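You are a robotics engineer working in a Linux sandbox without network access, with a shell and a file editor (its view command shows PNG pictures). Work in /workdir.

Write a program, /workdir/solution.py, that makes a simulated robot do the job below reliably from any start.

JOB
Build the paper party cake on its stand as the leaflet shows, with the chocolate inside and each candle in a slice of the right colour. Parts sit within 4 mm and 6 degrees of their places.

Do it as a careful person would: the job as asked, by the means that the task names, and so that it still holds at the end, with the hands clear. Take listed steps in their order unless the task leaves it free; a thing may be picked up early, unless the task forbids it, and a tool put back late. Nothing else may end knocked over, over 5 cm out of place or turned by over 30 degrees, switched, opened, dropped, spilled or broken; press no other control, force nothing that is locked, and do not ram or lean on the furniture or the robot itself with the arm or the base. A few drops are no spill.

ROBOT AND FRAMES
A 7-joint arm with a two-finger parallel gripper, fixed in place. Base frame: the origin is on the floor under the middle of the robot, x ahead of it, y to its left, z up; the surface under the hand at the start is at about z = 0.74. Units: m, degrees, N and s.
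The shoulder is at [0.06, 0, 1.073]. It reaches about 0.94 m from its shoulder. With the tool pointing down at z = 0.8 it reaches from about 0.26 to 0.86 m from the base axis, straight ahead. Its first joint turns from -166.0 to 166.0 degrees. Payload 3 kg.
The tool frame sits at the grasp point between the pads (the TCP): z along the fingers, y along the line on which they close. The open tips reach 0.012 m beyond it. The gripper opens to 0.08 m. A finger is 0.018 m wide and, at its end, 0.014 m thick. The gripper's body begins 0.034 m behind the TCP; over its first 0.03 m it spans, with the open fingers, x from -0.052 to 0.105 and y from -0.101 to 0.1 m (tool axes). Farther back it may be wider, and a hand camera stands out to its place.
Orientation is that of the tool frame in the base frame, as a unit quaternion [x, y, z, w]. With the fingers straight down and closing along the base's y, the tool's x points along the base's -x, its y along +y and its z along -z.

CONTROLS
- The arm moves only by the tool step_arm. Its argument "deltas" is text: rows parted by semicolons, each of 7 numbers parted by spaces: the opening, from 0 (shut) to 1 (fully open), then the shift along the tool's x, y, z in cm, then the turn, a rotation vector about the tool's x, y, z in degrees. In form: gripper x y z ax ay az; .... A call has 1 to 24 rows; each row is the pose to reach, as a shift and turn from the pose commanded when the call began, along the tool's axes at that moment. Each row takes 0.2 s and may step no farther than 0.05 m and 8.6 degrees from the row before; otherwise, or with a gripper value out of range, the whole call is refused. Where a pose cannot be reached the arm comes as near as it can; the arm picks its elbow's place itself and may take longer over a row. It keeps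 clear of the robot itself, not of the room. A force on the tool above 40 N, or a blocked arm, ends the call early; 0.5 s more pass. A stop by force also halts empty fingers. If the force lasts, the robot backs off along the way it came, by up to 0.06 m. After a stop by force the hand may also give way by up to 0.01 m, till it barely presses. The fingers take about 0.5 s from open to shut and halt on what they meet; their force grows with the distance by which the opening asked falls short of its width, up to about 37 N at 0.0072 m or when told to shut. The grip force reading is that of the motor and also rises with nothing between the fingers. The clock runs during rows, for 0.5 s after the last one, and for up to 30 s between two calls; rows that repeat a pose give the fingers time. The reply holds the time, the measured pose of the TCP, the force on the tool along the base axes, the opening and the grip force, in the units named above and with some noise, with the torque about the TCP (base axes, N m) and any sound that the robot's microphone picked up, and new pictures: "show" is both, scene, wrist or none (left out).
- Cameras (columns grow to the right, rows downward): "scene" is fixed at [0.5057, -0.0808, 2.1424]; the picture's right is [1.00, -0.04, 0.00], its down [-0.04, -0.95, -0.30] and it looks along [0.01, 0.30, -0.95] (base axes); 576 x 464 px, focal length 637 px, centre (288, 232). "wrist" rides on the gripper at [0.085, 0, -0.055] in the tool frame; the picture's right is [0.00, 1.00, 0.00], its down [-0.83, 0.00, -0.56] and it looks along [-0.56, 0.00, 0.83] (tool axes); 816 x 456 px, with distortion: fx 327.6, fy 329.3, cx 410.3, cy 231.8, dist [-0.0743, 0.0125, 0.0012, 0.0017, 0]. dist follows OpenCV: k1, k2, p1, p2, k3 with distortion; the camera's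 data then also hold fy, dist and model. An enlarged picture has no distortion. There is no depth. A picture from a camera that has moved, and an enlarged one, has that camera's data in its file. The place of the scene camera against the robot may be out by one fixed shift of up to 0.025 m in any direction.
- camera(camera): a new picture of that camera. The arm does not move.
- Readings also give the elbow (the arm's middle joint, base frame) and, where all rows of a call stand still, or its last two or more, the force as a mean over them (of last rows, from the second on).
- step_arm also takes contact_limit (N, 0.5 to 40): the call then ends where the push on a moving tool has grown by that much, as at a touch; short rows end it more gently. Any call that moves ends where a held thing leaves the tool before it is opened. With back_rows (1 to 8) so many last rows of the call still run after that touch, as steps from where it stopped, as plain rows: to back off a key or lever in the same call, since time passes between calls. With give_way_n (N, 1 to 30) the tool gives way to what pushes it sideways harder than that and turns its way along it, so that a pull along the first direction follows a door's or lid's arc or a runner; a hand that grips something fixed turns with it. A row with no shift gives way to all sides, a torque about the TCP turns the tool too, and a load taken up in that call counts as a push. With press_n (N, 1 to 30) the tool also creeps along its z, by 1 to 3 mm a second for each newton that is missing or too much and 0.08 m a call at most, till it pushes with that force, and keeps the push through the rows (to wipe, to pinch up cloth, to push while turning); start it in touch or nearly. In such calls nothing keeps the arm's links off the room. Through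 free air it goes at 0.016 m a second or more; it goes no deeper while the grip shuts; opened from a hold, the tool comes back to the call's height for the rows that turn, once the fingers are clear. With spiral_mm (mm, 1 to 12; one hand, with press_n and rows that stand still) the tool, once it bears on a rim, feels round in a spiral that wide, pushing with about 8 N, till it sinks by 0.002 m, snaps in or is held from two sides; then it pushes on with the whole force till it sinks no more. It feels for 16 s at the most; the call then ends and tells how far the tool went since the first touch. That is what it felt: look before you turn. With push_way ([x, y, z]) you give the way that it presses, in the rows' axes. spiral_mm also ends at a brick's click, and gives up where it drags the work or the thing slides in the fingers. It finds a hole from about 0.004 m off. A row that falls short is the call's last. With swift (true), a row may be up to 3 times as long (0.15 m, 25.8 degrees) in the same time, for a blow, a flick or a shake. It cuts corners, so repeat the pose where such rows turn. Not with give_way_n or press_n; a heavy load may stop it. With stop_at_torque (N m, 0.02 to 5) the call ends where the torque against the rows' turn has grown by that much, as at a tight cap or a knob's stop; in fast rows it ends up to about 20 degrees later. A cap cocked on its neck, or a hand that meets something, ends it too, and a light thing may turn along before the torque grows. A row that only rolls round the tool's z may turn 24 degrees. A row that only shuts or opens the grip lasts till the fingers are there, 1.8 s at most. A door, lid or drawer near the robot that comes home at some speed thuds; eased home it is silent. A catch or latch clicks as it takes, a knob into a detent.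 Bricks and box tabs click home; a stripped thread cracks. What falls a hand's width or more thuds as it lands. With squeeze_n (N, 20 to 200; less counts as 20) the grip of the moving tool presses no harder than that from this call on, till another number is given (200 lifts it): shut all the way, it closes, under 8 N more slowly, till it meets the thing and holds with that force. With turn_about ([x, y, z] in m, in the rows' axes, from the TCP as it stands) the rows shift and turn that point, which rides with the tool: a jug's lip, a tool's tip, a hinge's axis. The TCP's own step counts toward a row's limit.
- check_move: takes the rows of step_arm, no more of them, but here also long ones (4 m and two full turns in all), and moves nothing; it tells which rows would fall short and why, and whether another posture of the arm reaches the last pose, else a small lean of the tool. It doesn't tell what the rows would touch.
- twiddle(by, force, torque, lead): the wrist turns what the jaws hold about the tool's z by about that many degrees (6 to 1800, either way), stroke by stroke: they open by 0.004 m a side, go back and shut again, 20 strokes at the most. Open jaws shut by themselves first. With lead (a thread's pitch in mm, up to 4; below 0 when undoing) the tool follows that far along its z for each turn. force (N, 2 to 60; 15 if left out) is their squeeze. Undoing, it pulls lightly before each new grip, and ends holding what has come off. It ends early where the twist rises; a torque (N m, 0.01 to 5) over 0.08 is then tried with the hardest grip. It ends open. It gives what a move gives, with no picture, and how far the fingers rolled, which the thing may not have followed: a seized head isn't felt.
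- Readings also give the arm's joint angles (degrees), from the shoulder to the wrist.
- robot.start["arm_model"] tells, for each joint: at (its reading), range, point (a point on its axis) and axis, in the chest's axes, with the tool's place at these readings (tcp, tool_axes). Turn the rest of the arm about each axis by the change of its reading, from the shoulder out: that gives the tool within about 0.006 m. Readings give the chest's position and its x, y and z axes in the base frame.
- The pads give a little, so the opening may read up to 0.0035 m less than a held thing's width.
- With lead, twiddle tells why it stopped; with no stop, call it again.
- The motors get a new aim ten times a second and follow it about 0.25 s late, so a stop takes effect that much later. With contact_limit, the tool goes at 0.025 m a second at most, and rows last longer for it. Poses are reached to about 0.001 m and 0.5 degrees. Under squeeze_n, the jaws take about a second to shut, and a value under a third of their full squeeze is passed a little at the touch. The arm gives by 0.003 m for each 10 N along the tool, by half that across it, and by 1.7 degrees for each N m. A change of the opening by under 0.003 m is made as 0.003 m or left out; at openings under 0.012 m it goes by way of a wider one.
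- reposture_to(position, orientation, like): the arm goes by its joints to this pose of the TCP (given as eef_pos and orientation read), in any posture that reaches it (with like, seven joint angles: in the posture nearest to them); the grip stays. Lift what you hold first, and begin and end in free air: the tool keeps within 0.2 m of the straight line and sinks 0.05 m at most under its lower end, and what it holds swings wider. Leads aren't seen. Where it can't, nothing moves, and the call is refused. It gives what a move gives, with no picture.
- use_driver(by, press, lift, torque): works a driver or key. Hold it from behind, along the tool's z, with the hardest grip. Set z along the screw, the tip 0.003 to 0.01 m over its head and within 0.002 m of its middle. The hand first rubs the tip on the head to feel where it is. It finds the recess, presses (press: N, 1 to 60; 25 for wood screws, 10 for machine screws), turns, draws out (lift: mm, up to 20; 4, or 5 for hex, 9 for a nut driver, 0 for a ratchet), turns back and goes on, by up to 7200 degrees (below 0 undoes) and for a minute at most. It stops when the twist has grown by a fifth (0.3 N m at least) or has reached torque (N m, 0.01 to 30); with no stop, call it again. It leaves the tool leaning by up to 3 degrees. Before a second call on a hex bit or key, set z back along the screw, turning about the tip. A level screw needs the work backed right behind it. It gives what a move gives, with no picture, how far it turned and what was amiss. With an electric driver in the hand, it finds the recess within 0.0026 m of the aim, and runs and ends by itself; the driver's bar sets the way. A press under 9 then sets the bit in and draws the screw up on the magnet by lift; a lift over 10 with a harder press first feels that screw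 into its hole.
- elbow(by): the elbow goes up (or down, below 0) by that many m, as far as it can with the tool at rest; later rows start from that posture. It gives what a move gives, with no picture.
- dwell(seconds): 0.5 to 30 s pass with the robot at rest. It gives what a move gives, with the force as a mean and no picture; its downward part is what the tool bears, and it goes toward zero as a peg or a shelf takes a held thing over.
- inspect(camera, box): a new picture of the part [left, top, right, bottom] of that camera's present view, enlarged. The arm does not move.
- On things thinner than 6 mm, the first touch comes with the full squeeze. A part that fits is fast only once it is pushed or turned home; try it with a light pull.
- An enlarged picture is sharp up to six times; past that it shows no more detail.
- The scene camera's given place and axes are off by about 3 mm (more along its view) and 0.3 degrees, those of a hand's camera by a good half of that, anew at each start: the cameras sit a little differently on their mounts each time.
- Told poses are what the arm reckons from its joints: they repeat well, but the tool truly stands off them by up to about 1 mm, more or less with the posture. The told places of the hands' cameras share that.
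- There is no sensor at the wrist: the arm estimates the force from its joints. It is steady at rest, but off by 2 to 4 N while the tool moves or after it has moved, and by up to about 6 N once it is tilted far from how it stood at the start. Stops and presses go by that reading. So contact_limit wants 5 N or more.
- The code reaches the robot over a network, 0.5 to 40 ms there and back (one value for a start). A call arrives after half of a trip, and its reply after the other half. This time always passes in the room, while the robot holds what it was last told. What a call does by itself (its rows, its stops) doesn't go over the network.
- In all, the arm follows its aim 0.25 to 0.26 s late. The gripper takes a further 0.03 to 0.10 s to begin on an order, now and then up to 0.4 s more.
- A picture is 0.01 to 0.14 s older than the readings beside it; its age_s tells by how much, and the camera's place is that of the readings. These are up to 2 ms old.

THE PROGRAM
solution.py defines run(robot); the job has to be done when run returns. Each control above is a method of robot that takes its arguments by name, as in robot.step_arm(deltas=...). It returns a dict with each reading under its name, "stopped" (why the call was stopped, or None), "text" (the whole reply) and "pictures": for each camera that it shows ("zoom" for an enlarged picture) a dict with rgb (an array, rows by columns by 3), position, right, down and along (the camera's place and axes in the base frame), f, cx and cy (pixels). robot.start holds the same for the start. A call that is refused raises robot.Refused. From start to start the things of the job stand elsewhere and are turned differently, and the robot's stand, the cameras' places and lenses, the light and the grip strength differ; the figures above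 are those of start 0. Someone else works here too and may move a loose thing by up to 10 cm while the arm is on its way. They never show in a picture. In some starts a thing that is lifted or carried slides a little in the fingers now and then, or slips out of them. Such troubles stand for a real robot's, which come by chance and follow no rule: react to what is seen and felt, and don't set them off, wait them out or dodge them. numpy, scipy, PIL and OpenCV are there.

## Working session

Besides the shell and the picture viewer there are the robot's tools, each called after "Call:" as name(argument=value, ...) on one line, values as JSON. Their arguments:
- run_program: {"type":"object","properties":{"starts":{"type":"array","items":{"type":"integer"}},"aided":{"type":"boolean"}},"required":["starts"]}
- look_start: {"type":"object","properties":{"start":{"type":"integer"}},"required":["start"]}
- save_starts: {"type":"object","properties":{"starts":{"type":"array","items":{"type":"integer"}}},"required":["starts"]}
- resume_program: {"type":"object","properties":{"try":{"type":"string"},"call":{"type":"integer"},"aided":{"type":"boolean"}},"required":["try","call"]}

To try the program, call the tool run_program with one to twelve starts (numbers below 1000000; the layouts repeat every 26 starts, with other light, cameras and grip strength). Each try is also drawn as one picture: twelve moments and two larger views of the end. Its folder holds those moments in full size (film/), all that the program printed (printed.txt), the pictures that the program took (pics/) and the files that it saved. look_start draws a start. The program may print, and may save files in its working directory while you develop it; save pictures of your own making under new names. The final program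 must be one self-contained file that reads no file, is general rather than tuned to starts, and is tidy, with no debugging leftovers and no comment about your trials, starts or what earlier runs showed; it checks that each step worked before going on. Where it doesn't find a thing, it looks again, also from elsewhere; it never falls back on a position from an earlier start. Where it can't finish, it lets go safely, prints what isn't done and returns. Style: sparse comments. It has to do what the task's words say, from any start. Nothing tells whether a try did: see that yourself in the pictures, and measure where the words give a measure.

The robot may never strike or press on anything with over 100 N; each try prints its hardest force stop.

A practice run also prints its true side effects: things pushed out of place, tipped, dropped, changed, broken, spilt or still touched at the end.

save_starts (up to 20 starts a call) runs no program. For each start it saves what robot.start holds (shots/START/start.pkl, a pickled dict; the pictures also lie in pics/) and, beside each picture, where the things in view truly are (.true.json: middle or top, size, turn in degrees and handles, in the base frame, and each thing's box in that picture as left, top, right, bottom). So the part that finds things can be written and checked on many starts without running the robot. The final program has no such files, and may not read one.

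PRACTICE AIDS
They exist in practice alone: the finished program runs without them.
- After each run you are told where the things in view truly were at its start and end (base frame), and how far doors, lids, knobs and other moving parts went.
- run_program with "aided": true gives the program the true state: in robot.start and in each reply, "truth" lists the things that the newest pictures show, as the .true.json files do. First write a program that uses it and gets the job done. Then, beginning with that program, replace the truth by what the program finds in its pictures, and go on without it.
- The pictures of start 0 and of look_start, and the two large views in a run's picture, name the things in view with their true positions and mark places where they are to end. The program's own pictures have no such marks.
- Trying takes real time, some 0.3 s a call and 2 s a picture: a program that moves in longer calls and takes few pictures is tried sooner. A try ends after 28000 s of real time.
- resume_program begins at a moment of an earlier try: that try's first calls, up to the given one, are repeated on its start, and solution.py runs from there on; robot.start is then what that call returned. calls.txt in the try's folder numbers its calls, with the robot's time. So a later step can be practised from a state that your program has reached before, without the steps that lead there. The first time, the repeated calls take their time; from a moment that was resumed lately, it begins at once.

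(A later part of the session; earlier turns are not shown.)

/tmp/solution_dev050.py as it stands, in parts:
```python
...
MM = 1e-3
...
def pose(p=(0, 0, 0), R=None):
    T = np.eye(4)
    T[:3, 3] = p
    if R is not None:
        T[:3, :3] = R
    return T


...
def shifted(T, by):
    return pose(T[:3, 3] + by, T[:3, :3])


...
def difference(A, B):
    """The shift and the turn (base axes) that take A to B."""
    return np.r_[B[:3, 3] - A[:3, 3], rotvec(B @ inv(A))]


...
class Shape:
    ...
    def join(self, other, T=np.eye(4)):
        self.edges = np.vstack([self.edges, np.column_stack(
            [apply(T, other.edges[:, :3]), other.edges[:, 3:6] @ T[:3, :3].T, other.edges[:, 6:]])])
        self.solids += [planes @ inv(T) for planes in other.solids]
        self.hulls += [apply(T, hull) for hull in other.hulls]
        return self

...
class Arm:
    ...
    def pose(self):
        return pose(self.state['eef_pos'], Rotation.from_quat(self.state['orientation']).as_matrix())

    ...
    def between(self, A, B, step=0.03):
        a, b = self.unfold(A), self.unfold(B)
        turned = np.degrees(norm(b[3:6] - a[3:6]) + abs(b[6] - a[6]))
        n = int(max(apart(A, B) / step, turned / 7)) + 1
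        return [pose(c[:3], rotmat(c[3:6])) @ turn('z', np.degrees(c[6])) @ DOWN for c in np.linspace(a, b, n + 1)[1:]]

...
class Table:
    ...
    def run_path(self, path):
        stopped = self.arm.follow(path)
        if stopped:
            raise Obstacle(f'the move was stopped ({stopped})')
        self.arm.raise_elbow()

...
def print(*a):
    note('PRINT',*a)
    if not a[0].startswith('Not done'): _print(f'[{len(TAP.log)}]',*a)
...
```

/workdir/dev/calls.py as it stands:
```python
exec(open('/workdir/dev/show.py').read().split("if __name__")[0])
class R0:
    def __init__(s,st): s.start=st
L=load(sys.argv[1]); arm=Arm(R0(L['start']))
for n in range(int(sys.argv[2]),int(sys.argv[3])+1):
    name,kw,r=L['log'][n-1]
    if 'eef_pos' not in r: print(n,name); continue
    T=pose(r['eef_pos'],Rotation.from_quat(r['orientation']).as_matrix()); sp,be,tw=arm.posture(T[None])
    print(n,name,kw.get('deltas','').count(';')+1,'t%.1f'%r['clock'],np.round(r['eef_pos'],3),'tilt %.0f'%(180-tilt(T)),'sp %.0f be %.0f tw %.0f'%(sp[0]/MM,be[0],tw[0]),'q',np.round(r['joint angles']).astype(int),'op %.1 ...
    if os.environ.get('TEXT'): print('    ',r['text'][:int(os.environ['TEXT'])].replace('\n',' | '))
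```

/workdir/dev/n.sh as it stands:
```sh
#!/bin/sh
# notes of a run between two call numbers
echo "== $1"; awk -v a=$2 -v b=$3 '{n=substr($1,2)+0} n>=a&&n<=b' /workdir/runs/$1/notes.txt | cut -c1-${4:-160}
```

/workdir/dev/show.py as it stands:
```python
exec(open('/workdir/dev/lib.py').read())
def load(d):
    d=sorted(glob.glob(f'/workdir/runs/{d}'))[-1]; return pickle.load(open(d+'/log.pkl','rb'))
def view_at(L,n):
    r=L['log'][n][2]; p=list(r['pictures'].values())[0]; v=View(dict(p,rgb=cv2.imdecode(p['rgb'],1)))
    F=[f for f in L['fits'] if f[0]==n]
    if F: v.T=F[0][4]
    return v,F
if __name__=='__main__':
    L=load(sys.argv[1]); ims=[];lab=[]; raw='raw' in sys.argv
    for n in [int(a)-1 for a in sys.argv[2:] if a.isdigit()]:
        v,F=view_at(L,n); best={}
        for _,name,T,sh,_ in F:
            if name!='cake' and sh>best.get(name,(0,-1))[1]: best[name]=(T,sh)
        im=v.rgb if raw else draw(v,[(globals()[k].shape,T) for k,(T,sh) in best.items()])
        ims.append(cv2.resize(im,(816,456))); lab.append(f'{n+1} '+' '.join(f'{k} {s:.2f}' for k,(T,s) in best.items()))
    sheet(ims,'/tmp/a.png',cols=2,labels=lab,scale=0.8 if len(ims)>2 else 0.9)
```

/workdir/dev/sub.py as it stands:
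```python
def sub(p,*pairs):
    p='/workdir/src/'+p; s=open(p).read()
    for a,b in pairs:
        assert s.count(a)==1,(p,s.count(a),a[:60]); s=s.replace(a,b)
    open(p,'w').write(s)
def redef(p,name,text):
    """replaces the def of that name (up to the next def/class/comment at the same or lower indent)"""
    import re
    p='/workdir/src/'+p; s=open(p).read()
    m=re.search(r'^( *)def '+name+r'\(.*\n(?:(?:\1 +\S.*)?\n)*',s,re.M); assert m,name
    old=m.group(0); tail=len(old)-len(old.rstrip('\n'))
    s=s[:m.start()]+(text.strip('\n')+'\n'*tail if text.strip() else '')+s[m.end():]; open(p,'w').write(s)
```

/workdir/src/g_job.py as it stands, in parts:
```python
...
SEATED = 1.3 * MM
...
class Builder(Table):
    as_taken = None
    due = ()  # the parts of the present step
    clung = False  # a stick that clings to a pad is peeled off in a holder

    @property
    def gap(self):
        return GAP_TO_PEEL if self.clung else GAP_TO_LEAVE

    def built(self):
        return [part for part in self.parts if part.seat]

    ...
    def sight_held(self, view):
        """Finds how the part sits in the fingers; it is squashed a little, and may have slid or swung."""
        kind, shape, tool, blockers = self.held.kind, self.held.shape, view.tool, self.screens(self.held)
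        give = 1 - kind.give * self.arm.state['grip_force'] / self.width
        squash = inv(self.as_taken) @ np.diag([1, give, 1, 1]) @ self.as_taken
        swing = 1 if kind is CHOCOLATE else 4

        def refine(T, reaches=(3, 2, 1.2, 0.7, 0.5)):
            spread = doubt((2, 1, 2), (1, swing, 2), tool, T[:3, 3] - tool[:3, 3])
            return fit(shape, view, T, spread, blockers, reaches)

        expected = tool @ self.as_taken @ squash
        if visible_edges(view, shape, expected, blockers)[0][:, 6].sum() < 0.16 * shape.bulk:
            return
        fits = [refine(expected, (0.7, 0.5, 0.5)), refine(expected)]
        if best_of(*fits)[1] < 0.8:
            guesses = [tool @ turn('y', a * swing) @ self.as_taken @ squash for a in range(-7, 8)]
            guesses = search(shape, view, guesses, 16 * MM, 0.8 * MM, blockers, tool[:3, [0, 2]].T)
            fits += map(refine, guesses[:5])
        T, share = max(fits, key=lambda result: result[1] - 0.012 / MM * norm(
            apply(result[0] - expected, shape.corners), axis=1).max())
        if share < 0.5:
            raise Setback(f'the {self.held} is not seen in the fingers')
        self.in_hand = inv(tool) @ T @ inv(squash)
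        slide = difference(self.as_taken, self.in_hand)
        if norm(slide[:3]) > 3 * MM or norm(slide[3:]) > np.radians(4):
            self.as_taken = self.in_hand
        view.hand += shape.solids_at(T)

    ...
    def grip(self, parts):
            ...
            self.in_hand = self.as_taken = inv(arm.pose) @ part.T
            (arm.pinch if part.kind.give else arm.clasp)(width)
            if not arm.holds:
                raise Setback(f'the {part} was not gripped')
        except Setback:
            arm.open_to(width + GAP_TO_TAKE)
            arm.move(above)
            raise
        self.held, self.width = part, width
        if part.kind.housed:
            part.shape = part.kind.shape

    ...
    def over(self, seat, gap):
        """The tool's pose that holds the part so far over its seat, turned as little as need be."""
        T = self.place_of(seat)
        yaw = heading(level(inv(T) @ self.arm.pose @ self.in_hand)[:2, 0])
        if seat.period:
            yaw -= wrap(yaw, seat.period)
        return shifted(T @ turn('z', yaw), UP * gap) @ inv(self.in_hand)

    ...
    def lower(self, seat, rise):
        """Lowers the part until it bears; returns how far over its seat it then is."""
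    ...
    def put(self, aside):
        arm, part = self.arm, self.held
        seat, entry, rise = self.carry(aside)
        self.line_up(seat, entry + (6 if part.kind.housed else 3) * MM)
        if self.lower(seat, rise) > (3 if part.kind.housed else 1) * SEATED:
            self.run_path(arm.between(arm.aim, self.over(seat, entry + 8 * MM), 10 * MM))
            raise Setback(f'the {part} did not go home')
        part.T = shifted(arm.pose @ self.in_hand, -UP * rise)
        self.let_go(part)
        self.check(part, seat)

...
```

View /tmp/a.png

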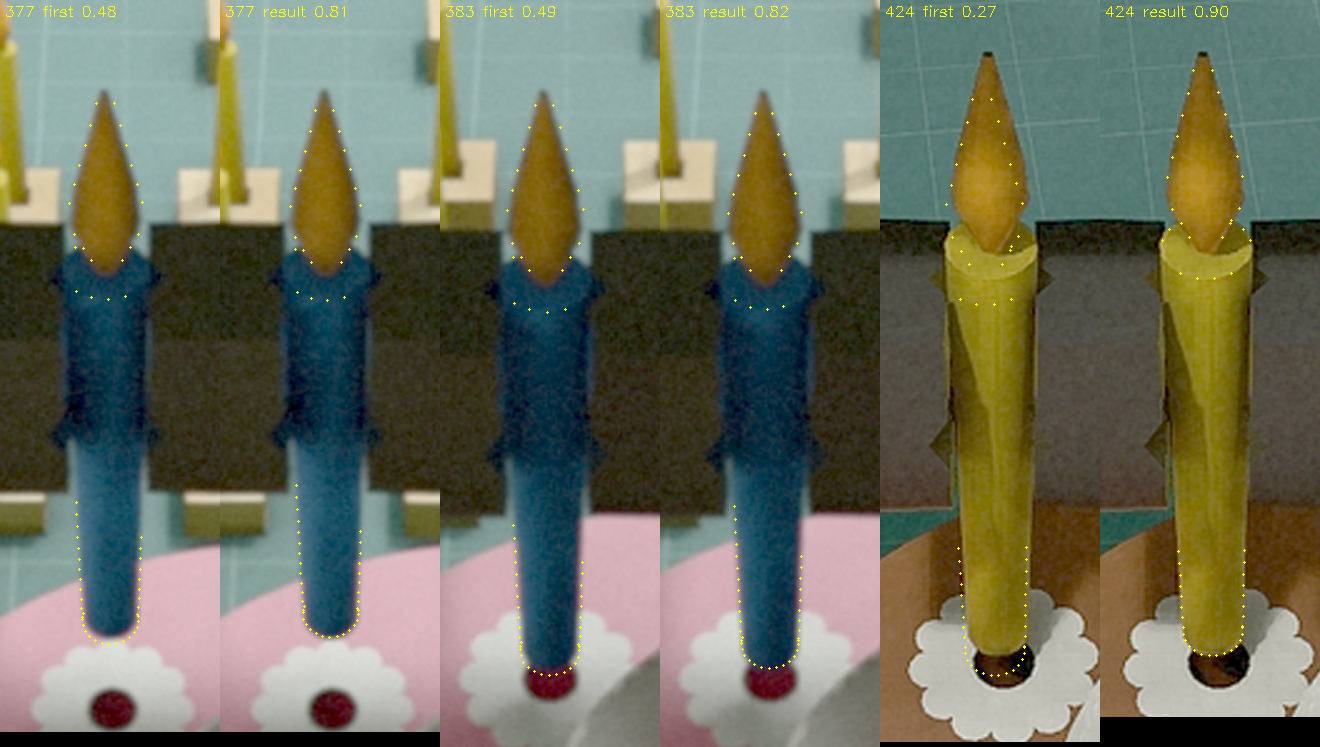

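```bash
cd /workdir; cat runs/050_start143/printed.txt | cut -c1-300 | tail; cat > /tmp/t.py <<'E'
import glob,re
n=0
for f in sorted(glob.glob('/workdir/runs/0[345]*/notes.txt')):
    name=None; L=open(f).read().split('\n')
    for i,l in enumerate(L):
        m=re.match(r'\[(\d+)\] CHOOSE (.*) cost .* pitch (\S+) ',l)
        if m: name=m[2]+' '+m[3]
        m=re.match(r'\[(\d+)\]  left (\S+)',l)
        if m and name and ('candle' in name or 'star' in name):
            n+=1
            w=[x for x in L[i-7:i] if ' step ' in x][-2:]
            if ' step 10' in w[-1] or float(m[2])>1.3:
                print(f.split('/')[-2],m[1],name,'left',m[2],'|',' | '.join(x.split('step ')[1][:58] for x in w))
print(n)
E
python3 /tmp/t.py
```

```text
[219] Trying again: the gold chocolate has to be taken another way.
[388] Trying again: the blue candle did not go home.
[397] Trying again: the blue candle did not go home.
[406] Trying again: the blue candle did not go home.
calls 519 cpu 55 clock 681.1
030_start37 317 gold star 20 left 15.3 | 8 stop: None F [-0.9  0.1 -1.1] z 0.9511 open 7.2  | 6 stop: in row 3: F [0.1 0.3 1. ] z 0.9463 open 7.2 
030_start37 420 yellow candle -10 left -0.9 | 6 stop: in row 4: F [-0.4  0.2 -1. ] z 0.8666 open 6.8  | 10 stop: None F [-1.7 -0.9  2.5] z 0.8542 open 6.8 
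030_start43 388 blue candle 10 left -1.8 | 6 stop: in row 4: F [ 0.4  0.1 -1. ] z 0.8683 open 6.8  | 10 stop: None F [0.  1.1 2.4] z 0.8545 open 6.8 
033_start71 266 gold star 0 left 0.8 | 6 stop: in row 6: F [1.2 1.5 2.4] z 0.8631 open 7.3  | 10 stop: None F [0.2 0.8 7.1] z 0.8626 open 7.3 
033_start71 517 yellow candle -10 left 12.0 | 8 stop: None F [-0.1 -1.2  1.7] z 0.8756 open 7.0  | 6 stop: in row 4: F [-0.1 -1.7  1.9] z 0.8676 open 7.0 
033_start73 417 yellow candle 10 left 0.9 | 6 stop: in row 6: F [-0.8  1.2  0.1] z 0.8547 open 7.0  | 10 stop: None F [-2.  -0.2  5.3] z 0.8542 open 7.0 
035_start112 284 gold star 0 left 1.4 | 8 stop: None F [-0.6 -2.2 -0.1] z 0.9587 open 7.3  | 6 stop: None F [ 0.7 -4.   5.1] z 0.9401 open 7.3 
035_start112 291 gold star 0 left 14.0 | 8 stop: None F [-0.3 -2.5  1.6] z 0.9579 open 7.3  | 6 stop: in row 4: F [ 1.9 -0.9  3.9] z 0.9532 open 7.3 
035_start112 304 gold star 0 left 13.5 | 6 stop: in row 4: F [-2.5 -1.2  3.3] z 0.9533 open 7.3  | 10 stop: in row 4: F [-0.3 -0.9  4.4] z 0.9532 open 7.3 
035_start113 420 yellow candle 40 left 1.7 | 8 stop: None F [ 0.9 -0.2  0.9] z 0.8851 open 5.9  | 6 stop: in row 6: F [-0.2  0.   1.8] z 0.8653 open 5.9 
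035_start120 305 blue candle 10 left -1.0 | 6 stop: in row 4: F [-0.2  1.1  0.9] z 0.8669 open 6.9  | 10 stop: in row 4: F [-1.4  1.6  2.1] z 0.8540 open 6.9 
038_start113 497 yellow candle 50 left 17.4 | 8 stop: None F [ 0.  -0.8  0. ] z 0.8710 open 6.3  | 6 stop: in row 3: F [-0.9 -1.2  1. ] z 0.8693 open 6.3 
038_start113 513 yellow candle 50 left 19.1 | 6 stop: in row 2: F [-1.4 -3.3  4.4] z 0.8692 open 6.3  | 10 stop: in row 3: F [-1.  -3.8  4.3] z 0.8687 open 6.3 
038_start117 411 yellow candle 50 left 9.5 | 6 stop: in row 5: F [2.3 1.6 4.1] z 0.8683 open 6.0  | 10 stop: in row 3: F [1.4 1.2 2.1] z 0.8673 open 6.4 
038_start117 429 yellow candle 50 left 16.1 | 6 stop: in row 3: F [-0.3 -0.9 -0.1] z 0.8680 open 6.4  | 10 stop: in row 3: F [ 0.8 -1.2  4.8] z 0.8675 open 6.4 
038_start117 440 yellow candle 50 left 15.5 | 6 stop: in row 3: F [ 0.9 -1.8  3. ] z 0.8677 open 6.4  | 10 stop: in row 3: F [ 1.8 -0.4  1.4] z 0.8674 open 6.4 
038_start117 450 yellow candle 50 left 15.1 | 6 stop: in row 3: F [ 1.5 -0.2  2.3] z 0.8073 open 6.4  | 10 stop: in row 2: F [ 0.7 -1.2  4.5] z 0.8071 open 6.4 
038_start117 459 yellow candle 50 left 18.1 | 6 stop: in row 3: F [ 1.2 -1.5  2.7] z 0.8075 open 6.4  | 10 stop: in row 3: F [-0.2 -2.6  1. ] z 0.8072 open 6.4 
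038_start122 494 yellow candle 50 left 19.3 | 6 stop: in row 4: F [ 0.1  3.  -0.8] z 0.8666 open 6.3  | 10 stop: in row 3: F [-0.3  3.1  0.4] z 0.8662 open 6.3 
038_start122 503 yellow candle 50 left 18.3 | 6 stop: in row 2: F [-0.5  2.7  0. ] z 0.8666 open 6.3  | 10 stop: in row 3: F [-1.1  2.8  1.8] z 0.8663 open 6.3 
038_start122 518 yellow candle 50 left 18.5 | 6 stop: in row 3: F [0.  3.3 0. ] z 0.8667 open 6.3  | 10 stop: in row 3: F [-1.5  2.8  2. ] z 0.8665 open 6.3 
038_start122 538 yellow candle 50 left 1.8 | 6 stop: in row 5: F [ 1.9 -0.3 -1.9] z 0.7947 open 6.3  | 10 stop: in row 3: F [ 1.1  0.5 -0.5] z 0.7906 open 6.7 
038_start124 400 yellow candle 50 left 6.3 | 6 stop: in row 5: F [ 3.2 -0.7  4.1] z 0.8563 open 6.2  | 10 stop: in row 3: F [ 3.7 -1.9  3.8] z 0.8559 open 6.2 
038_start124 409 yellow candle 50 left 4.9 | 6 stop: in row 5: F [ 3.2 -0.9  3.5] z 0.8558 open 6.0  | 10 stop: in row 3: F [ 3.8 -1.7  4.6] z 0.8555 open 6.2 
038_start124 418 yellow candle 50 left 8.2 | 6 stop: in row 5: F [ 1.4 -1.7  4.7] z 0.8702 open 6.0  | 10 stop: in row 3: F [ 2.4 -2.7  5.4] z 0.8697 open 6.0 
038_start125 420 yellow candle 50 left 0.9 | 6 stop: in row 6: F [ 0.6 -2.5  0.3] z 0.8696 open 6.0  | 10 stop: None F [ 0.1 -2.7  7.6] z 0.8687 open 6.0 
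039_start125 423 yellow candle 20 left 1.4 | 6 stop: in row 5: F [ 0.1 -0.6  0.4] z 0.8581 open 6.3  | 10 stop: None F [-0.6 -2.   7.1] z 0.8577 open 6.3 
048_start122 409 gold star 0 left -0.1 | 6 stop: in row 4: F [ 0.6  0.7 -0.3] z 0.8118 open 7.0  | 10 stop: None F [-0.5 -1.   5. ] z 0.7998 open 7.0 
050_start143 387 blue candle 10 left 10.5 | 6 stop: in row 4: F [-0.3 -1.3  0. ] z 0.8685 open 7.0  | 10 stop: in row 3: F [ 0.1 -2.8  2.9] z 0.8680 open 7.0 
050_start143 396 blue candle 10 left 10.4 | 6 stop: in row 4: F [-0.5 -1.6  1.7] z 0.8683 open 6.6  | 10 stop: in row 3: F [-0.2 -1.   2.6] z 0.8678 open 6.6 
050_start143 405 blue candle 10 left 10.4 | 6 stop: in row 5: F [-1.1 -1.3  1.9] z 0.8681 open 6.6  | 10 stop: in row 3: F [-1.1 -1.3  3.2] z 0.8676 open 6.6 
513
```

```bash
cd /workdir; export OMP_NUM_THREADS=1; cp -r src /tmp/src_050; cat dev/resume.py; cat > /tmp/e.py <<'E'
exec(open('/workdir/dev/sub.py').read())
sub('g_job.py',
("""    as_taken = None
""","""    as_taken = None
    misjudged = np.zeros(3)  # from where the held part seems to be to where a touch has shown it, in the tool's frame
"""),
("""        self.in_hand = inv(tool) @ T @ inv(squash)
        slide = difference(self.as_taken, self.in_hand)
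        if norm(slide[:3]) > 3 * MM or norm(slide[3:]) > np.radians(4):
            self.as_taken = self.in_hand
""","""        seen = inv(tool) @ T @ inv(squash)
        self.in_hand, slide = shifted(seen, self.misjudged), difference(self.as_taken, seen)
        if norm(slide[:3]) > 3 * MM or norm(slide[3:]) > np.radians(4):
            self.as_taken = seen
"""),
("""        self.held, self.width = part, width
""","""        self.held, self.width, self.misjudged = part, width, np.zeros(3)
"""),
("""        if self.lower(seat, rise) > (3 if part.kind.housed else 1) * SEATED:
            self.run_path(arm.between(arm.aim, self.over(seat, entry + 8 * MM), 10 * MM))
""","""        if (left := self.lower(seat, rise)) > (3 if part.kind.housed else 1) * SEATED:
            clear = self.over(seat, entry + 8 * MM)
            if part.kind.housed and abs(entry - left) < 6 * MM:  # on the rim: that tells how far from the camera it is
                way = arm.mount[:3, 3] - self.in_hand[:3, 3]
                self.misjudged += way * (entry - left) / max(arm.pose[2, :3] @ way, 0.5 * norm(way))
            self.run_path(arm.between(arm.aim, clear, 10 * MM))
"""))
E
python3 /tmp/e.py; diff -r /tmp/src_050 src
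```

```text
# feeds the first N recorded replies of an earlier try to the program, then goes on with the robot
class Resumed:
    def __init__(s,robot,run,n):
        L=pickle.load(open('/workdir/runs/'+run+'/log.pkl','rb')); s.r=robot; s.start=L['start']; s.L=L['log'][:n]; s.Refused=robot.Refused
        s.old={'__name__':'old'}; exec(open('/workdir/runs/'+run+'/solution.py').read().split('import pickle,time')[0],s.old)
    def __getattr__(s,name):
        def f(**kw):
            if not s.L: return getattr(s.r,name)(**kw)
            was,_,r=s.L.pop(0); assert was==name,(was,name,len(s.L)); r=dict(r)
            if r.get('pictures'): r['pictures']={c:dict(p,rgb=cv2.imdecode(p['rgb'],1)) for c,p in r['pictures'].items()}
            return r
        return f
_run2=run
def run(robot):
    R=Resumed(robot,*RESUME)
    for cls,name in OLD:
        def both(self,*a,_new=getattr(globals()[cls],name),_old=getattr(R.old[cls],name,lambda s:[]),**k): return (_old if R.L else _new)(self,*a,**k)
        setattr(globals()[cls],name,both)
    _run2(R)
diff -r /tmp/src_050/g_job.py src/g_job.py
50a51
>     misjudged = np.zeros(3)  # from where the held part seems to be to where a touch has shown it, in the tool's frame
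228,229c229,230
<         self.in_hand = inv(tool) @ T @ inv(squash)
<         slide = difference(self.as_taken, self.in_hand)
---
>         seen = inv(tool) @ T @ inv(squash)
>         self.in_hand, slide = shifted(seen, self.misjudged), difference(self.as_taken, seen)
231c232
<             self.as_taken = self.in_hand
---
>             self.as_taken = seen
292c293
<         self.held, self.width = part, width
---
>         self.held, self.width, self.misjudged = part, width, np.zeros(3)
356,357c357,362
<         if self.lower(seat, rise) > (3 if part.kind.housed else 1) * SEATED:
<             self.run_path(arm.between(arm.aim, self.over(seat, entry + 8 * MM), 10 * MM))
---
>         if (left := self.lower(seat, rise)) > (3 if part.kind.housed else 1) * SEATED:
>             clear = self.over(seat, entry + 8 * MM)
>             if part.kind.housed and abs(entry - left) < 6 * MM:  # on the rim: that tells how far from the camera it is
>                 way = arm.mount[:3, 3] - self.in_hand[:3, 3]
>                 self.misjudged += way * (entry - left) / max(arm.pose[2, :3] @ way, 0.5 * norm(way))
>             self.run_path(arm.between(arm.aim, clear, 10 * MM))
```

```bash
cd /workdir; export OMP_NUM_THREADS=1; sed -i 's/^    misjudged = np.zeros(3)  # from/    misjudged = None  # from/' src/g_job.py; grep -n misjudged src/g_job.py; printf "RESUME=('050_start143',386)\nOLD=[]\n" > /tmp/r.py; ./build.sh dev/job_run.py /tmp/r.py dev/resume.py
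```

```text
51:    misjudged = None  # from where the held part seems to be to where a touch has shown it, in the tool's frame
230:        self.in_hand, slide = shifted(seen, self.misjudged), difference(self.as_taken, seen)
293:        self.held, self.width, self.misjudged = part, width, np.zeros(3)
361:                self.misjudged += way * (entry - left) / max(arm.pose[2, :3] @ way, 0.5 * norm(way))
1794 solution.py
```

Call:
resume_program(try="050_start143", call=386)

```text
start 143: the program ran to its end; ended at 652 s after 84 calls; force stops 0; side effects: none; picture: runs/052_start143/film.png
truly, at the start (base frame, m): cake slice box middle [0.487, 0.515, 0.768], turned -45.0 degrees; paper candle middle [0.693, 0.304, 0.782], turned -45.0 degrees; cake slice box middle [0.363, 0.519, 0.768], turned -45.0 degrees; paper candle middle [0.725, 0.272, 0.782], turned -45.0 degrees; cake slice box middle [0.344, 0.7, 0.768], turned -48.0 degrees; paper candle middle [0.686, 0.233, 0.782], turned -45.0 degrees; cake slice box middle [0.427, 0.455, 0.768], turned -45.0 degrees; paper candle middle [0.757, 0.24, 0.782], turned -45.0 degrees; cake slice box middle [0.334, 0.456, 0.768], turned 133.0 degrees; paper candle middle [0.654, 0.265, 0.782], turned -45.0 degrees; cake slice box middle [0.423, 0.579, 0.768], turned -45.0 degrees; paper candle middle [0.718, 0.202, 0.782], turned -45.0 degrees; round tier box middle [0.346, 0.337, 0.771], turned -32.0 degrees; foil-wrapped chocolate middle [0.775, 0.214, 0.758], turned 134.0 degrees; round tier lid middle [0.724, 0.054, 0.761], turned 136.0 degrees; small top tier middle [0.577, 0.076, 0.761], turned -145.0 degrees
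truly, at the end (base frame, m): cake slice box middle [0.516, 0.331, 0.804], turned -45.0 degrees; paper candle middle [0.603, 0.354, 0.842], turned -101.0 degrees; cake slice box middle [0.565, 0.318, 0.804], turned 15.0 degrees; paper candle middle [0.566, 0.315, 0.842], turned -146.0 degrees; cake slice box middle [0.539, 0.416, 0.804], turned -165.0 degrees; paper candle middle [0.538, 0.419, 0.842], turned 15.0 degrees; cake slice box middle [0.588, 0.404, 0.804], turned 135.0 degrees; paper candle middle [0.5, 0.382, 0.842], turned 15.0 degrees; cake slice box middle [0.599, 0.355, 0.804], turned 75.0 degrees; paper candle middle [0.513, 0.328, 0.842], turned -77.0 degrees; cake slice box middle [0.503, 0.381, 0.804], turned -105.0 degrees; paper candle middle [0.591, 0.407, 0.842], turned 69.0 degrees; round tier box middle [0.551, 0.367, 0.835], turned -45.0 degrees; round tier lid middle [0.552, 0.367, 0.863], turned 165.0 degrees; small top tier middle [0.552, 0.366, 0.878], turned -74.0 degrees; star topper middle [0.552, 0.367, 0.909], turned -46.0 degrees
[219] Trying again: the gold chocolate has to be taken another way.
[388] Trying again: the blue candle did not go home.
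calls 470 cpu 34 clock 651.9
```

```bash
cd /workdir; export OMP_NUM_THREADS=1; sh dev/n.sh 052_start143 387 402 150; sh dev/n.sh 050_start143 470 530 150 | grep -v step; python3 dev/calls.py 050_start143 429 447 | grep -v inspect | cut -c1-170; cat > solution.py <<'E'
def run(robot):
    robot.camera(camera='wrist')
E
```

```text
== 052_start143
[387]  held [ 0.4  0.  -0.1] [-0.   0.4 -0. ] [0.89, 0.89] open 7.0/20.0
[387]  cake [0. 0. 0.] [ 0.  0. -0.]  [0.18]
[387]  left 10.6
[388] PRINT Trying again: the blue candle did not go home.
[390]  held [ 2.8  0.  -2.3] [ 0.   1.1 -0. ] [0.84, 0.84] open 6.6/20.4
[390]  cake [0.  0.1 0.4] [0.  0.  0.2] [0.2 0.5 0.4] [-0.1 -0.   0.2] [0.5, 0.78]
[391] step 8 stop: None F [-0.3 -0.8  0.2] z 0.8746 open 6.6 
[392]  held [-0.   0.1  0.3] [-0.   0.4 -0. ] [0.8, 0.8] open 6.6/19.8
[392]  cake [-0.3 -0.2 -0.2] [ 0.   0.  -0.1] [-0.4 -0.1 -0.3] [-0.   0.  -0.2] [0.48, 0.78]
[393] step 8 stop: None F [ 0.4 -0.9  0. ] z 0.8747 open 6.6 
[394]  held [-0.  -0.1 -0. ] [ 0.  -0.1  0. ] [0.79, 0.8] open 6.6/19.6
[394]  cake [ 0.  -0.1 -0.1] [0. 0. 0.] [ 0.  -0.1 -0.1] [-0.  0. -0.] [0.5, 0.8]
[395] step 6 stop: None F [-0.8 -1.8  1.6] z 0.8546 open 6.6 
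[396]  held [ 1.4 -0.1 -1. ] [ 0.1 -0.4  0.1] [0.81, 0.81] open 6.6/19.9
[396]  cake [0. 0. 0.] [0. 0. 0.]  [0.19]
[396]  left 0.8
[401]  cake [0. 0. 0.] [0. 0. 0.]  [0.34]
[401]  SITS pink slice True [-1.3 -0.3 -0. ] tilt 0.0 yaw 0.0 [0.81, 0.88]
[401]  SITS pink slice True [-1.3 -0.3 -0. ] tilt 0.0 yaw 0.0 []
[401] CHOOSE yellow candle cost 5.2 pitch -30 w 7 tip 32.0 r 0.74
== 050_start143
[470]  cake [0. 0. 0.] [ 0.  0. -0.]  [0.31]
[470]  SITS brown slice True [ 1.4 -0.2  0. ] tilt 0.0 yaw -0.0 [0.89, 0.91]
[470]  SITS brown slice True [ 1.4 -0.2  0. ] tilt 0.0 yaw -0.0 []
[470] CHOOSE yellow candle cost 5.2 pitch -30 w 7 tip 32.0 r 0.79
[474]  sight [ 2.   0.6 -0.5] [ 0.   0.3 -0.2] [0.84]
[477]  sight [-0.1  0.   0.1] [-0.3  0.1 -0.2] [0.88]
[482]  held [ 0.6 -0.6 -0. ] [ 0.1  1.2 -0.2] [0.74, '..', 0.75] open 6.6/20.3
[482]  cake [ 0.1  0.6 -0.6] [0.  0.  0.4] [ 0.2  0.9 -0.4] [ 0.  -0.   0.5] [0.55, 0.69]
[484]  held [-0.5  0.1  0.2] [-0. -1. -0.] [0.73, '..', 0.73] open 6.6/19.7
[484]  cake [-0.1 -0.1  0.1] [0.  0.  0.2] [-0.2 -0.   0.1] [ 0.  -0.  -0.1] [0.58, 0.69]
[486]  held [-0.1  0.   0.1] [-0.1  0.1  0.1] [0.73, '..', 0.74] open 6.6/20.3
[486]  cake [-0. -0. -0.] [0.  0.  0.1] [ 0.  0. -0.] [ 0. -0.  0.] [0.58, 0.68]
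[488]  held [-0.6 -0.2  0.2] [ 0.1  0.1 -0.2] [0.87, 0.87] open 6.6/20.8
[488]  cake [ 0.2  0.4 -0.2] [ 0.  0. -0.]  [0.63]
[488]  left -0.5
[493]  cake [-0.4 -0.2  0.4] [0.  0.  0.1]  [0.56]
[493]  SITS brown slice True [ 0.9  1.3 -0.1] tilt 0.0 yaw -0.0 [0.81, 0.87]
[493]  SITS brown slice True [ 0.9  1.3 -0.1] tilt 0.0 yaw -0.0 []
[493] CHOOSE yellow candle cost 7.8 pitch -30 w 7 tip 32.0 r 0.77
[497]  sight [ 2.2  0.5 -0.4] [-0.   0.2 -0.1] [0.81]
[500]  sight [ 0.1  0.4 -0.1] [-0.3  0.1 -0.1] [0.86]
[504]  held [-0.  -0.9 -0.5] [ 0.1  0.6 -0.3] [0.74, '..', 0.75] open 6.6/20.2
[504]  cake [ 0.2 -0.1 -0.6] [ 0.   0.  -0.2] [-0.2 -0.2 -0.1] [ 0.  -0.1 -0.1] [0.51, 0.63]
[506]  held [-0.3 -0.2  0.1] [ 0.  -0.9 -0.2] [0.7, '..', 0.71] open 6.6/20.0
[506]  cake [-0.3 -0.6  0.2] [0.  0.  0.2] [-0.  -0.1  0. ] [-0.  -0.   0.1] [0.56, 0.62]
[508]  held [-0.2  0.1  0.2] [-0.   0.   0.1] [0.67, '..', 0.71] open 6.6/19.8
[508]  cake [-0.  -0.1 -0.1] [ 0.   0.  -0.1] [-0.1 -0.  -0.1] [-0. -0. -0.] [0.6, 0.64]
[510]  held [ 0.2  0.1 -0.2] [-0.1 -0.4  0.1] [0.85, 0.85] open 6.6/19.5
[510]  cake [ 0.  -0.3 -0.1] [ 0.  0. -0.]  [0.63]
[510]  left -0.2
[515]  cake [0.4 0.2 0.3] [ 0.  0. -0.]  [0.58]
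[515]  SITS brown slice True [ 0.7 -1.  -0. ] tilt 0.0 yaw -0.0 [0.8, 0.81]
[515]  SITS brown slice True [ 0.7 -1.  -0. ] tilt 0.0 yaw -0.0 []
[515] REVIEW
[518]  cake [-1.2  0.6  1.4] [ 0.   0.  -0.2]  [0.56]
[518]  SITS  stand True [0.5 0.5 0.5] tilt 1.4 yaw -0.2 [0.96]
[518]  SITS  stand True [0.4 1.1 0.6] tilt 1.9 yaw 0.9 [0.85]
[518]  SITS  stand True [-0.7  0.   0.9] tilt 0.8 yaw 0.5 [0.72]
[518]  SITS  stand True [-0.7 -0.4  0.6] tilt 0.9 yaw 0.5 [0.72]
[518]  SITS  stand True [-0.3 -0.1  0.2] tilt 0.6 yaw 0.2 [0.95]
[518]  SITS  stand True [-0.3  0.4  0.1] tilt 0.5 yaw -0.0 [0.86]
[518]  SITS  stand True [ 2.3  0.8 -0.9] tilt 1.3 yaw -0.0 [0.86]
[518]  SITS teal round tier box True [2.2 0.3 0.3] tilt 0.4 yaw 0.0 [0.82]
[518]  SITS white lid True [ 1.4 -0.1 -0.2] tilt 0.5 yaw -0.0 [0.83]
[518]  SITS pink top tier True [ 0.6 -0.1 -0.4] tilt 0.0 yaw 0.4 [0.33, '..', 0.74]
[518]  SITS pink slice True [ 1.8  0.7 -0.1] tilt 0.0 yaw -0.0 [0.61]
[518]  SITS pink slice True [ 0.8  0.6 -0.1] tilt 0.0 yaw -0.0 [0.83]
[518]  SITS pink slice True [ 0.  -1.  -0.2] tilt 0.0 yaw 0.0 [0.52]
[518]  SITS brown slice True [ 0.9  0.6 -0.2] tilt 0.0 yaw -0.0 [0.63]
[518]  SITS brown slice True [ 0.4  0.1 -0.1] tilt 0.0 yaw 0.0 [0.61]
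[518]  SITS brown slice True [ 1.6 -0.5 -0. ] tilt 0.0 yaw 0.0 [0.69]
429 step_arm 20 t550.7 [0.638 0.309 0.889] tilt 24 sp 105 be 67 tw -84 q [   1   41   27   90    4   64 -119] op 7.0/20.1 F [ 0.6 -2.  -0.2]  
430 step_arm 7 t552.6 [0.602 0.354 0.891] tilt 29 sp 86 be 77 tw -97 q [   4   46   31   84    1   74 -130] op 7.0/19.7 F [ 1.2 -2.4  0.3]  
431 elbow 1 t553.6 [0.602 0.354 0.891] tilt 29 sp 86 be 77 tw -97 q [   9   44   24   84    5   74 -133] op 7.0/20.5 F [ 0.  -1.5  0.2]  
432 camera
433 step_arm 4 t555.8 [0.602 0.356 0.875] tilt 29 sp 86 be 76 tw -97 q [   9   45   24   84    5   73 -133] op 7.0/20.4 F [-0.4 -1.3 -0.3]  
435 step_arm 4 t557.6 [0.603 0.356 0.875] tilt 29 sp 85 be 76 tw -97 q [   9   45   24   84    4   73 -132] op 7.0/19.6 F [ 0.5 -1.4 -1.8]  
437 step_arm 4 t559.6 [0.604 0.355 0.876] tilt 31 sp 79 be 78 tw -97 q [   9   47   25   82    5   76 -133] op 7.0/19.8 F [ 0.2 -2.2 -0.2]  
439 step_arm 4 t561.4 [0.603 0.355 0.876] tilt 29 sp 84 be 76 tw -97 q [  10   45   23   84    6   74 -133] op 7.0/20.0 F [ 0.5 -0.2  0.1]  
441 step_arm 6 t563.9 [0.602 0.356 0.854] tilt 29 sp 86 be 74 tw -97 q [  10   47   23   84    5   71 -133] op 7.0/20.2 F [-0.6 -1.3  0.7] stopped in row 6: the force on 
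443 step_arm 2 t565.3 [0.602 0.356 0.854] tilt 29 sp 86 be 74 tw -97 q [  10   47   23   84    5   71 -133] op 12.9/0.1 F [-0.6 -1.2  0.1]  
444 step_arm 6 t567.0 [0.602 0.356 0.899] tilt 29 sp 85 be 78 tw -96 q [  10   43   24   84    6   75 -132] op 12.9/0.0 F [ 0.3 -0.5 -1.1]  
445 step_arm 2 t568.1 [0.602 0.356 0.899] tilt 29 sp 85 be 78 tw -96 q [  10   43   24   84    6   75 -132] op 0.0/16.1 F [ 0.3 -0.5 -1.1]  
446 step_arm 2 t569.3 [0.602 0.356 0.899] tilt 29 sp 85 be 78 tw -96 q [  10   43   24   84    6   75 -132] op 12.9/0.0 F [ 0.3 -0.5 -1.1]  
```

Call:
resume_program(try="050_start143", call=431)

```text
start 143: the program ran to its end; ended at 554 s after 1 calls; force stops 0; side effects: pc candle0 is still touched; picture: runs/053_start143/film.png
truly, at the start (base frame, m): cake slice box middle [0.487, 0.515, 0.768], turned -45.0 degrees; paper candle middle [0.693, 0.304, 0.782], turned -45.0 degrees; cake slice box middle [0.363, 0.519, 0.768], turned -45.0 degrees; paper candle middle [0.725, 0.272, 0.782], turned -45.0 degrees; cake slice box middle [0.344, 0.7, 0.768], turned -48.0 degrees; paper candle middle [0.686, 0.233, 0.782], turned -45.0 degrees; cake slice box middle [0.427, 0.455, 0.768], turned -45.0 degrees; paper candle middle [0.757, 0.24, 0.782], turned -45.0 degrees; cake slice box middle [0.334, 0.456, 0.768], turned 133.0 degrees; paper candle middle [0.654, 0.265, 0.782], turned -45.0 degrees; cake slice box middle [0.423, 0.579, 0.768], turned -45.0 degrees; paper candle middle [0.718, 0.202, 0.782], turned -45.0 degrees; round tier box middle [0.346, 0.337, 0.771], turned -32.0 degrees; foil-wrapped chocolate middle [0.775, 0.214, 0.758], turned 134.0 degrees; round tier lid middle [0.724, 0.054, 0.761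], turned 136.0 degrees; small top tier middle [0.577, 0.076, 0.761], turned -145.0 degrees
truly, at the end (base frame, m): cake slice box middle [0.516, 0.331, 0.804], turned -45.0 degrees; paper candle middle [0.606, 0.353, 0.878], turned 98.0 degrees; cake slice box middle [0.565, 0.318, 0.804], turned 15.0 degrees; cake slice box middle [0.539, 0.416, 0.804], turned -165.0 degrees; paper candle middle [0.539, 0.419, 0.842], turned 15.0 degrees; cake slice box middle [0.588, 0.404, 0.804], turned 135.0 degrees; cake slice box middle [0.601, 0.355, 0.804], turned 75.0 degrees; paper candle middle [0.513, 0.328, 0.842], turned -77.0 degrees; cake slice box middle [0.503, 0.381, 0.804], turned -105.0 degrees; round tier box middle [0.551, 0.367, 0.835], turned -45.0 degrees; round tier lid middle [0.552, 0.367, 0.863], turned 165.0 degrees; small top tier middle [0.552, 0.367, 0.878], turned -74.0 degrees; star topper middle [0.552, 0.367, 0.909], turned -46.0 degrees; cake stand middle [0.552, 0.368, 0.77], turned -45.0 degrees; cake project board middle [0.516, 0.332, 0.751], turned -45.0 degrees; cake leaflet middle [0.782, 0.482, 0.873], turned -46.0 degrees
```

Call:
resume_program(try="050_start143", call=470)

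```text
start 143: the program ran to its end; ended at 602 s after 1 calls; force stops 0; side effects: none; picture: runs/054_start143/film.png
truly, at the start (base frame, m): cake slice box middle [0.487, 0.515, 0.768], turned -45.0 degrees; paper candle middle [0.693, 0.304, 0.782], turned -45.0 degrees; cake slice box middle [0.363, 0.519, 0.768], turned -45.0 degrees; paper candle middle [0.725, 0.272, 0.782], turned -45.0 degrees; cake slice box middle [0.344, 0.7, 0.768], turned -48.0 degrees; paper candle middle [0.686, 0.233, 0.782], turned -45.0 degrees; cake slice box middle [0.427, 0.455, 0.768], turned -45.0 degrees; paper candle middle [0.757, 0.24, 0.782], turned -45.0 degrees; cake slice box middle [0.334, 0.456, 0.768], turned 133.0 degrees; paper candle middle [0.654, 0.265, 0.782], turned -45.0 degrees; cake slice box middle [0.423, 0.579, 0.768], turned -45.0 degrees; paper candle middle [0.718, 0.202, 0.782], turned -45.0 degrees; round tier box middle [0.346, 0.337, 0.771], turned -32.0 degrees; foil-wrapped chocolate middle [0.775, 0.214, 0.758], turned 134.0 degrees; round tier lid middle [0.724, 0.054, 0.761], turned 136.0 degrees; small top tier middle [0.577, 0.076, 0.761], turned -145.0 degrees
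truly, at the end (base frame, m): cake slice box middle [0.516, 0.331, 0.804], turned -45.0 degrees; paper candle middle [0.606, 0.354, 0.842], turned 99.0 degrees; cake slice box middle [0.565, 0.318, 0.804], turned 15.0 degrees; paper candle middle [0.725, 0.273, 0.782], turned -45.0 degrees; cake slice box middle [0.539, 0.416, 0.804], turned -165.0 degrees; paper candle middle [0.539, 0.419, 0.842], turned 15.0 degrees; cake slice box middle [0.588, 0.404, 0.804], turned 135.0 degrees; paper candle middle [0.757, 0.241, 0.782], turned -45.0 degrees; cake slice box middle [0.602, 0.355, 0.804], turned 75.0 degrees; paper candle middle [0.513, 0.328, 0.842], turned -77.0 degrees; cake slice box middle [0.503, 0.381, 0.804], turned -105.0 degrees; paper candle middle [0.5, 0.382, 0.842], turned 15.0 degrees; round tier box middle [0.554, 0.366, 0.835], turned -45.0 degrees; round tier lid middle [0.554, 0.366, 0.863], turned 165.0 degrees; small top tier middle [0.554, 0.366, 0.878], turned -74.0 degrees; star topper middle [0.554, 0.366, 0.909], turned -45.0 degrees
```

```bash
cd /workdir; export OMP_NUM_THREADS=1; python3 dev/calls.py 050_start143 448 519 | grep -v inspect | grep -v camera | cut -c1-140
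```

```text
448 step_arm 20 t575.0 [0.717 0.202 0.878] tilt 10 sp 97 be 59 tw -1 q [ 22  40  -5  88  -5  58 -48] op 12.9/0.0 F [-0.1 -0.8  0.2]  
449 step_arm 5 t576.6 [0.716 0.203 0.838] tilt 10 sp 98 be 55 tw 0 q [ 22  44  -4  88  -6  55 -47] op 12.9/0.0 F [-0.7 -1.1  0.5]  
450 step_arm 2 t577.5 [0.716 0.203 0.838] tilt 10 sp 98 be 55 tw 0 q [ 22  44  -4  88  -6  55 -47] op 17.1/0.1 F [-0.7 -1.1  0.5]  
452 step_arm 2 t578.6 [0.718 0.202 0.838] tilt 10 sp 96 be 55 tw -0 q [ 22  44  -4  87  -6  55 -47] op 17.1/0.0 F [-0.3  0.1  0.6]  
453 step_arm 4 t581.0 [0.718 0.202 0.795] tilt 10 sp 93 be 52 tw 0 q [ 23  49  -5  86  -4  52 -47] op 17.1/0.0 F [-0.7 -1.9  0.3]  
455 step_arm 2 t582.3 [0.718 0.202 0.795] tilt 10 sp 93 be 52 tw 0 q [ 23  49  -5  86  -4  52 -47] op 7.0/19.4 F [-0.8 -1.9  0.4]  
456 step_arm 5 t583.8 [0.718 0.202 0.816] tilt 10 sp 95 be 53 tw 0 q [ 23  46  -5  87  -5  53 -48] op 7.0/19.6 F [-0.6 -1.5 -0.3]  
457 step_arm 20 t588.5 [0.519 0.366 0.988] tilt 10 sp 201 be 54 tw -31 q [ 32  13   9 115 -14  55 -74] op 7.0/19.7 F [ 0.1 -1.4  0.4]  
458 step_arm 8 t590.6 [0.499 0.382 0.89 ] tilt 10 sp 222 be 41 tw -30 q [ 36  21   7 120 -19  42 -72] op 7.0/20.5 F [-0.1 -2.1  0. ]  
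460 step_arm 4 t592.6 [0.499 0.383 0.876] tilt 11 sp 221 be 40 tw -28 q [ 36  22   7 119 -21  41 -70] op 7.0/19.8 F [-0.9 -0.7  0.4]  
462 step_arm 4 t594.4 [0.5   0.382 0.877] tilt 10 sp 220 be 40 tw -29 q [ 36  22   7 119 -20  41 -72] op 7.0/20.2 F [-1.1 -0.2  0.5]  
464 step_arm 6 t596.6 [0.499 0.382 0.856] tilt 10 sp 221 be 38 tw -28 q [ 36  25   6 119 -22  38 -70] op 7.0/20.5 F [-1.2 -1.1 -0.5]  
466 step_arm 2 t597.7 [0.499 0.382 0.856] tilt 10 sp 221 be 38 tw -28 q [ 36  25   6 119 -22  38 -70] op 12.9/0.1 F [-1.1 -1.1 -0.5]  
467 step_arm 6 t599.4 [0.499 0.382 0.898] tilt 10 sp 221 be 42 tw -30 q [ 35  20   8 119 -20  43 -72] op 12.9/0.0 F [-0.9 -2.2 -0.9]  
468 step_arm 2 t600.6 [0.499 0.382 0.898] tilt 10 sp 221 be 42 tw -30 q [ 35  20   8 119 -20  43 -72] op 0.0/15.5 F [-1.  -2.3 -0.8]  
469 step_arm 2 t601.7 [0.499 0.382 0.898] tilt 10 sp 221 be 42 tw -30 q [ 35  20   8 119 -20  43 -72] op 12.9/0.0 F [-1.  -2.1 -0.9]  
471 step_arm 20 t607.1 [0.755 0.242 0.98 ] tilt 30 sp 103 be 51 tw -45 q [  7  33   9  90  31  49 -87] op 12.9/0.1 F [-0.8 -1.8  0.3]  
472 step_arm 9 t609.4 [0.755 0.242 0.84 ] tilt 31 sp 101 be 41 tw -55 q [  6  46  12  90  34  37 -95] op 12.9/0.0 F [-0.7 -1.8 -0.3]  
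473 step_arm 2 t610.4 [0.755 0.242 0.84 ] tilt 31 sp 101 be 41 tw -55 q [  6  46  12  90  34  37 -95] op 17.1/0.1 F [-0.7 -1.7 -0.3]  
475 step_arm 2 t611.5 [0.757 0.242 0.839] tilt 30 sp 98 be 42 tw -54 q [  6  47  11  89  33  38 -94] op 17.1/0.2 F [-0.7 -2.9 -0.2]  
476 step_arm 4 t614.0 [0.757 0.242 0.796] tilt 30 sp 92 be 39 tw -57 q [  7  52  11  87  35  35 -96] op 17.1/0.0 F [-0.9 -2.  -0.5]  
478 step_arm 2 t615.2 [0.757 0.242 0.796] tilt 30 sp 92 be 39 tw -57 q [  7  52  11  87  35  35 -96] op 6.6/20.2 F [-0.7 -1.6  1.5]  
479 step_arm 5 t616.7 [0.757 0.242 0.815] tilt 30 sp 95 be 40 tw -56 q [  7  49  11  88  35  37 -95] op 6.6/19.9 F [-0.7 -2.2 -0.9]  
480 step_arm 20 t621.4 [0.664 0.334 0.908] tilt 16 sp 82 be 67 tw -84 q [  16   41   12   83    5   66 -124] op 6.6/19.9 F [ 0.4 -0.9  0.5] 
481 step_arm 14 t624.7 [0.59  0.406 0.892] tilt 30 sp 27 be 96 tw -122 q [  24   56   20   58   -8   96 -160] op 6.6/20.3 F [-0.7 -1.  -0.7]
483 step_arm 4 t627.0 [0.591 0.406 0.876] tilt 31 sp 22 be 98 tw -122 q [  24   59   20   55   -8   98 -160] op 6.6/19.7 F [ 0.9 -1.4 -0.5] 
485 step_arm 4 t628.9 [0.59  0.407 0.877] tilt 30 sp 26 be 96 tw -122 q [  24   58   20   58   -8   96 -160] op 6.6/20.3 F [-0.5 -1.2  0.5] 
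487 step_arm 6 t631.2 [0.59  0.407 0.856] tilt 30 sp 26 be 94 tw -122 q [  24   60   20   58   -8   94 -160] op 6.6/20.8 F [ 0.1 -0.9  1.9] 
489 step_arm 2 t632.5 [0.59  0.407 0.856] tilt 30 sp 26 be 94 tw -122 q [  24   60   20   58   -8   94 -160] op 13.6/0.0 F [-0.1 -1.   0.8] 
490 step_arm 6 t634.2 [0.59  0.407 0.9  ] tilt 30 sp 25 be 98 tw -122 q [  24   57   21   57   -8   98 -160] op 13.6/0.1 F [ 0.8  0.6 -0.8] 
491 step_arm 2 t635.4 [0.59  0.407 0.899] tilt 30 sp 25 be 98 tw -122 q [  24   57   21   57   -8   98 -160] op 0.0/13.9 F [ 0.8  0.7 -0.7] 
492 step_arm 2 t636.5 [0.59  0.407 0.899] tilt 30 sp 25 be 98 tw -122 q [  24   57   21   57   -8   98 -160] op 12.9/0.1 F [ 0.7  0.5 -0.7] 
494 step_arm 20 t641.7 [0.686 0.31  0.885] tilt 19 sp 117 be 49 tw -64 q [  14   38   11   94   17   47 -104] op 12.9/0.0 F [ 0.9 -1.2 -0.4]
495 step_arm 12 t644.6 [0.723 0.272 0.84 ] tilt 30 sp 121 be 38 tw -55 q [  9  43  12  96  36  33 -94] op 12.9/0.2 F [-0.4 -0.6 -0.2]  
496 step_arm 2 t645.6 [0.723 0.272 0.84 ] tilt 30 sp 121 be 38 tw -55 q [  9  43  12  96  36  33 -94] op 17.1/0.1 F [-0.4 -0.5 -0.3]  
498 step_arm 2 t646.6 [0.725 0.273 0.839] tilt 31 sp 119 be 38 tw -55 q [  8  43  12  95  36  34 -94] op 17.1/0.1 F [-0.4 -1.8  0.4]  
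499 step_arm 4 t649.1 [0.726 0.274 0.795] tilt 31 sp 111 be 36 tw -59 q [  8  49  14  93  36  31 -96] op 17.1/0.1 F [ 0.1 -2.  -0.2]  
501 step_arm 2 t650.4 [0.726 0.273 0.795] tilt 31 sp 111 be 36 tw -58 q [  8  49  13  93  36  31 -96] op 6.6/19.9 F [-0.3 -2.1 -0.3]  
502 step_arm 5 t651.9 [0.726 0.274 0.816] tilt 31 sp 115 be 37 tw -57 q [  8  46  13  94  36  32 -95] op 6.6/20.4 F [ 0.1 -0.9 -0.7]  
503 step_arm 14 t655.3 [0.567 0.316 0.89 ] tilt 31 sp 225 be 39 tw -68 q [   7   23   21  122   40   35 -106] op 6.6/20.2 F [ 0.2 -2.7 -0.4]
505 step_arm 4 t657.5 [0.566 0.315 0.875] tilt 31 sp 223 be 39 tw -70 q [   7   24   21  122   41   33 -108] op 6.6/20.0 F [ 0.1 -2.5 -0.3] 
507 step_arm 4 t659.5 [0.566 0.315 0.875] tilt 30 sp 223 be 39 tw -69 q [   7   24   21  121   40   34 -107] op 6.6/19.8 F [ 0.4 -1.5 -0.1] 
509 step_arm 6 t662.0 [0.566 0.315 0.855] tilt 30 sp 220 be 37 tw -71 q [   7   27   21  121   40   32 -108] op 6.6/19.5 F [-0.1 -2.1  1.1] 
511 step_arm 2 t663.4 [0.566 0.315 0.855] tilt 30 sp 220 be 37 tw -71 q [   7   27   21  121   40   32 -108] op 12.9/0.0 F [-0.1 -2.   0.5] 
512 step_arm 6 t665.1 [0.566 0.315 0.9  ] tilt 30 sp 225 be 40 tw -66 q [   7   22   21  122   39   36 -105] op 12.9/0.0 F [-0.2 -1.7 -0.4] 
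513 step_arm 2 t666.1 [0.566 0.315 0.9  ] tilt 30 sp 225 be 40 tw -66 q [   7   22   21  122   39   36 -105] op 0.0/15.5 F [-0.3 -1.9 -0.4] 
514 step_arm 2 t667.2 [0.566 0.315 0.9  ] tilt 30 sp 225 be 40 tw -66 q [   7   22   21  122   39   36 -105] op 12.9/0.0 F [-0.2 -1.8 -0.3] 
516 step_arm 20 t672.4 [0.542 0.362 0.98 ] tilt 13 sp 212 be 45 tw 52 q [ 24  13  11 118  13  45   9] op 12.9/0.1 F [-0.5 -1.3  0.2]  
517 step_arm 14 t675.7 [0.523 0.396 0.971] tilt 1 sp 187 be 52 tw 131 q [ 38  17   3 112  -2  52  87] op 12.9/0.1 F [-0.1 -0.6 -0.1]  
519 step_arm 18 t681.1 [0.468 0.307 1.098] tilt 9 sp 201 be 76 tw 45 q [ 31  -2   6 115   0  76   0] op 12.9/0.0 F [-0.4 -0.2  0.3]  
```

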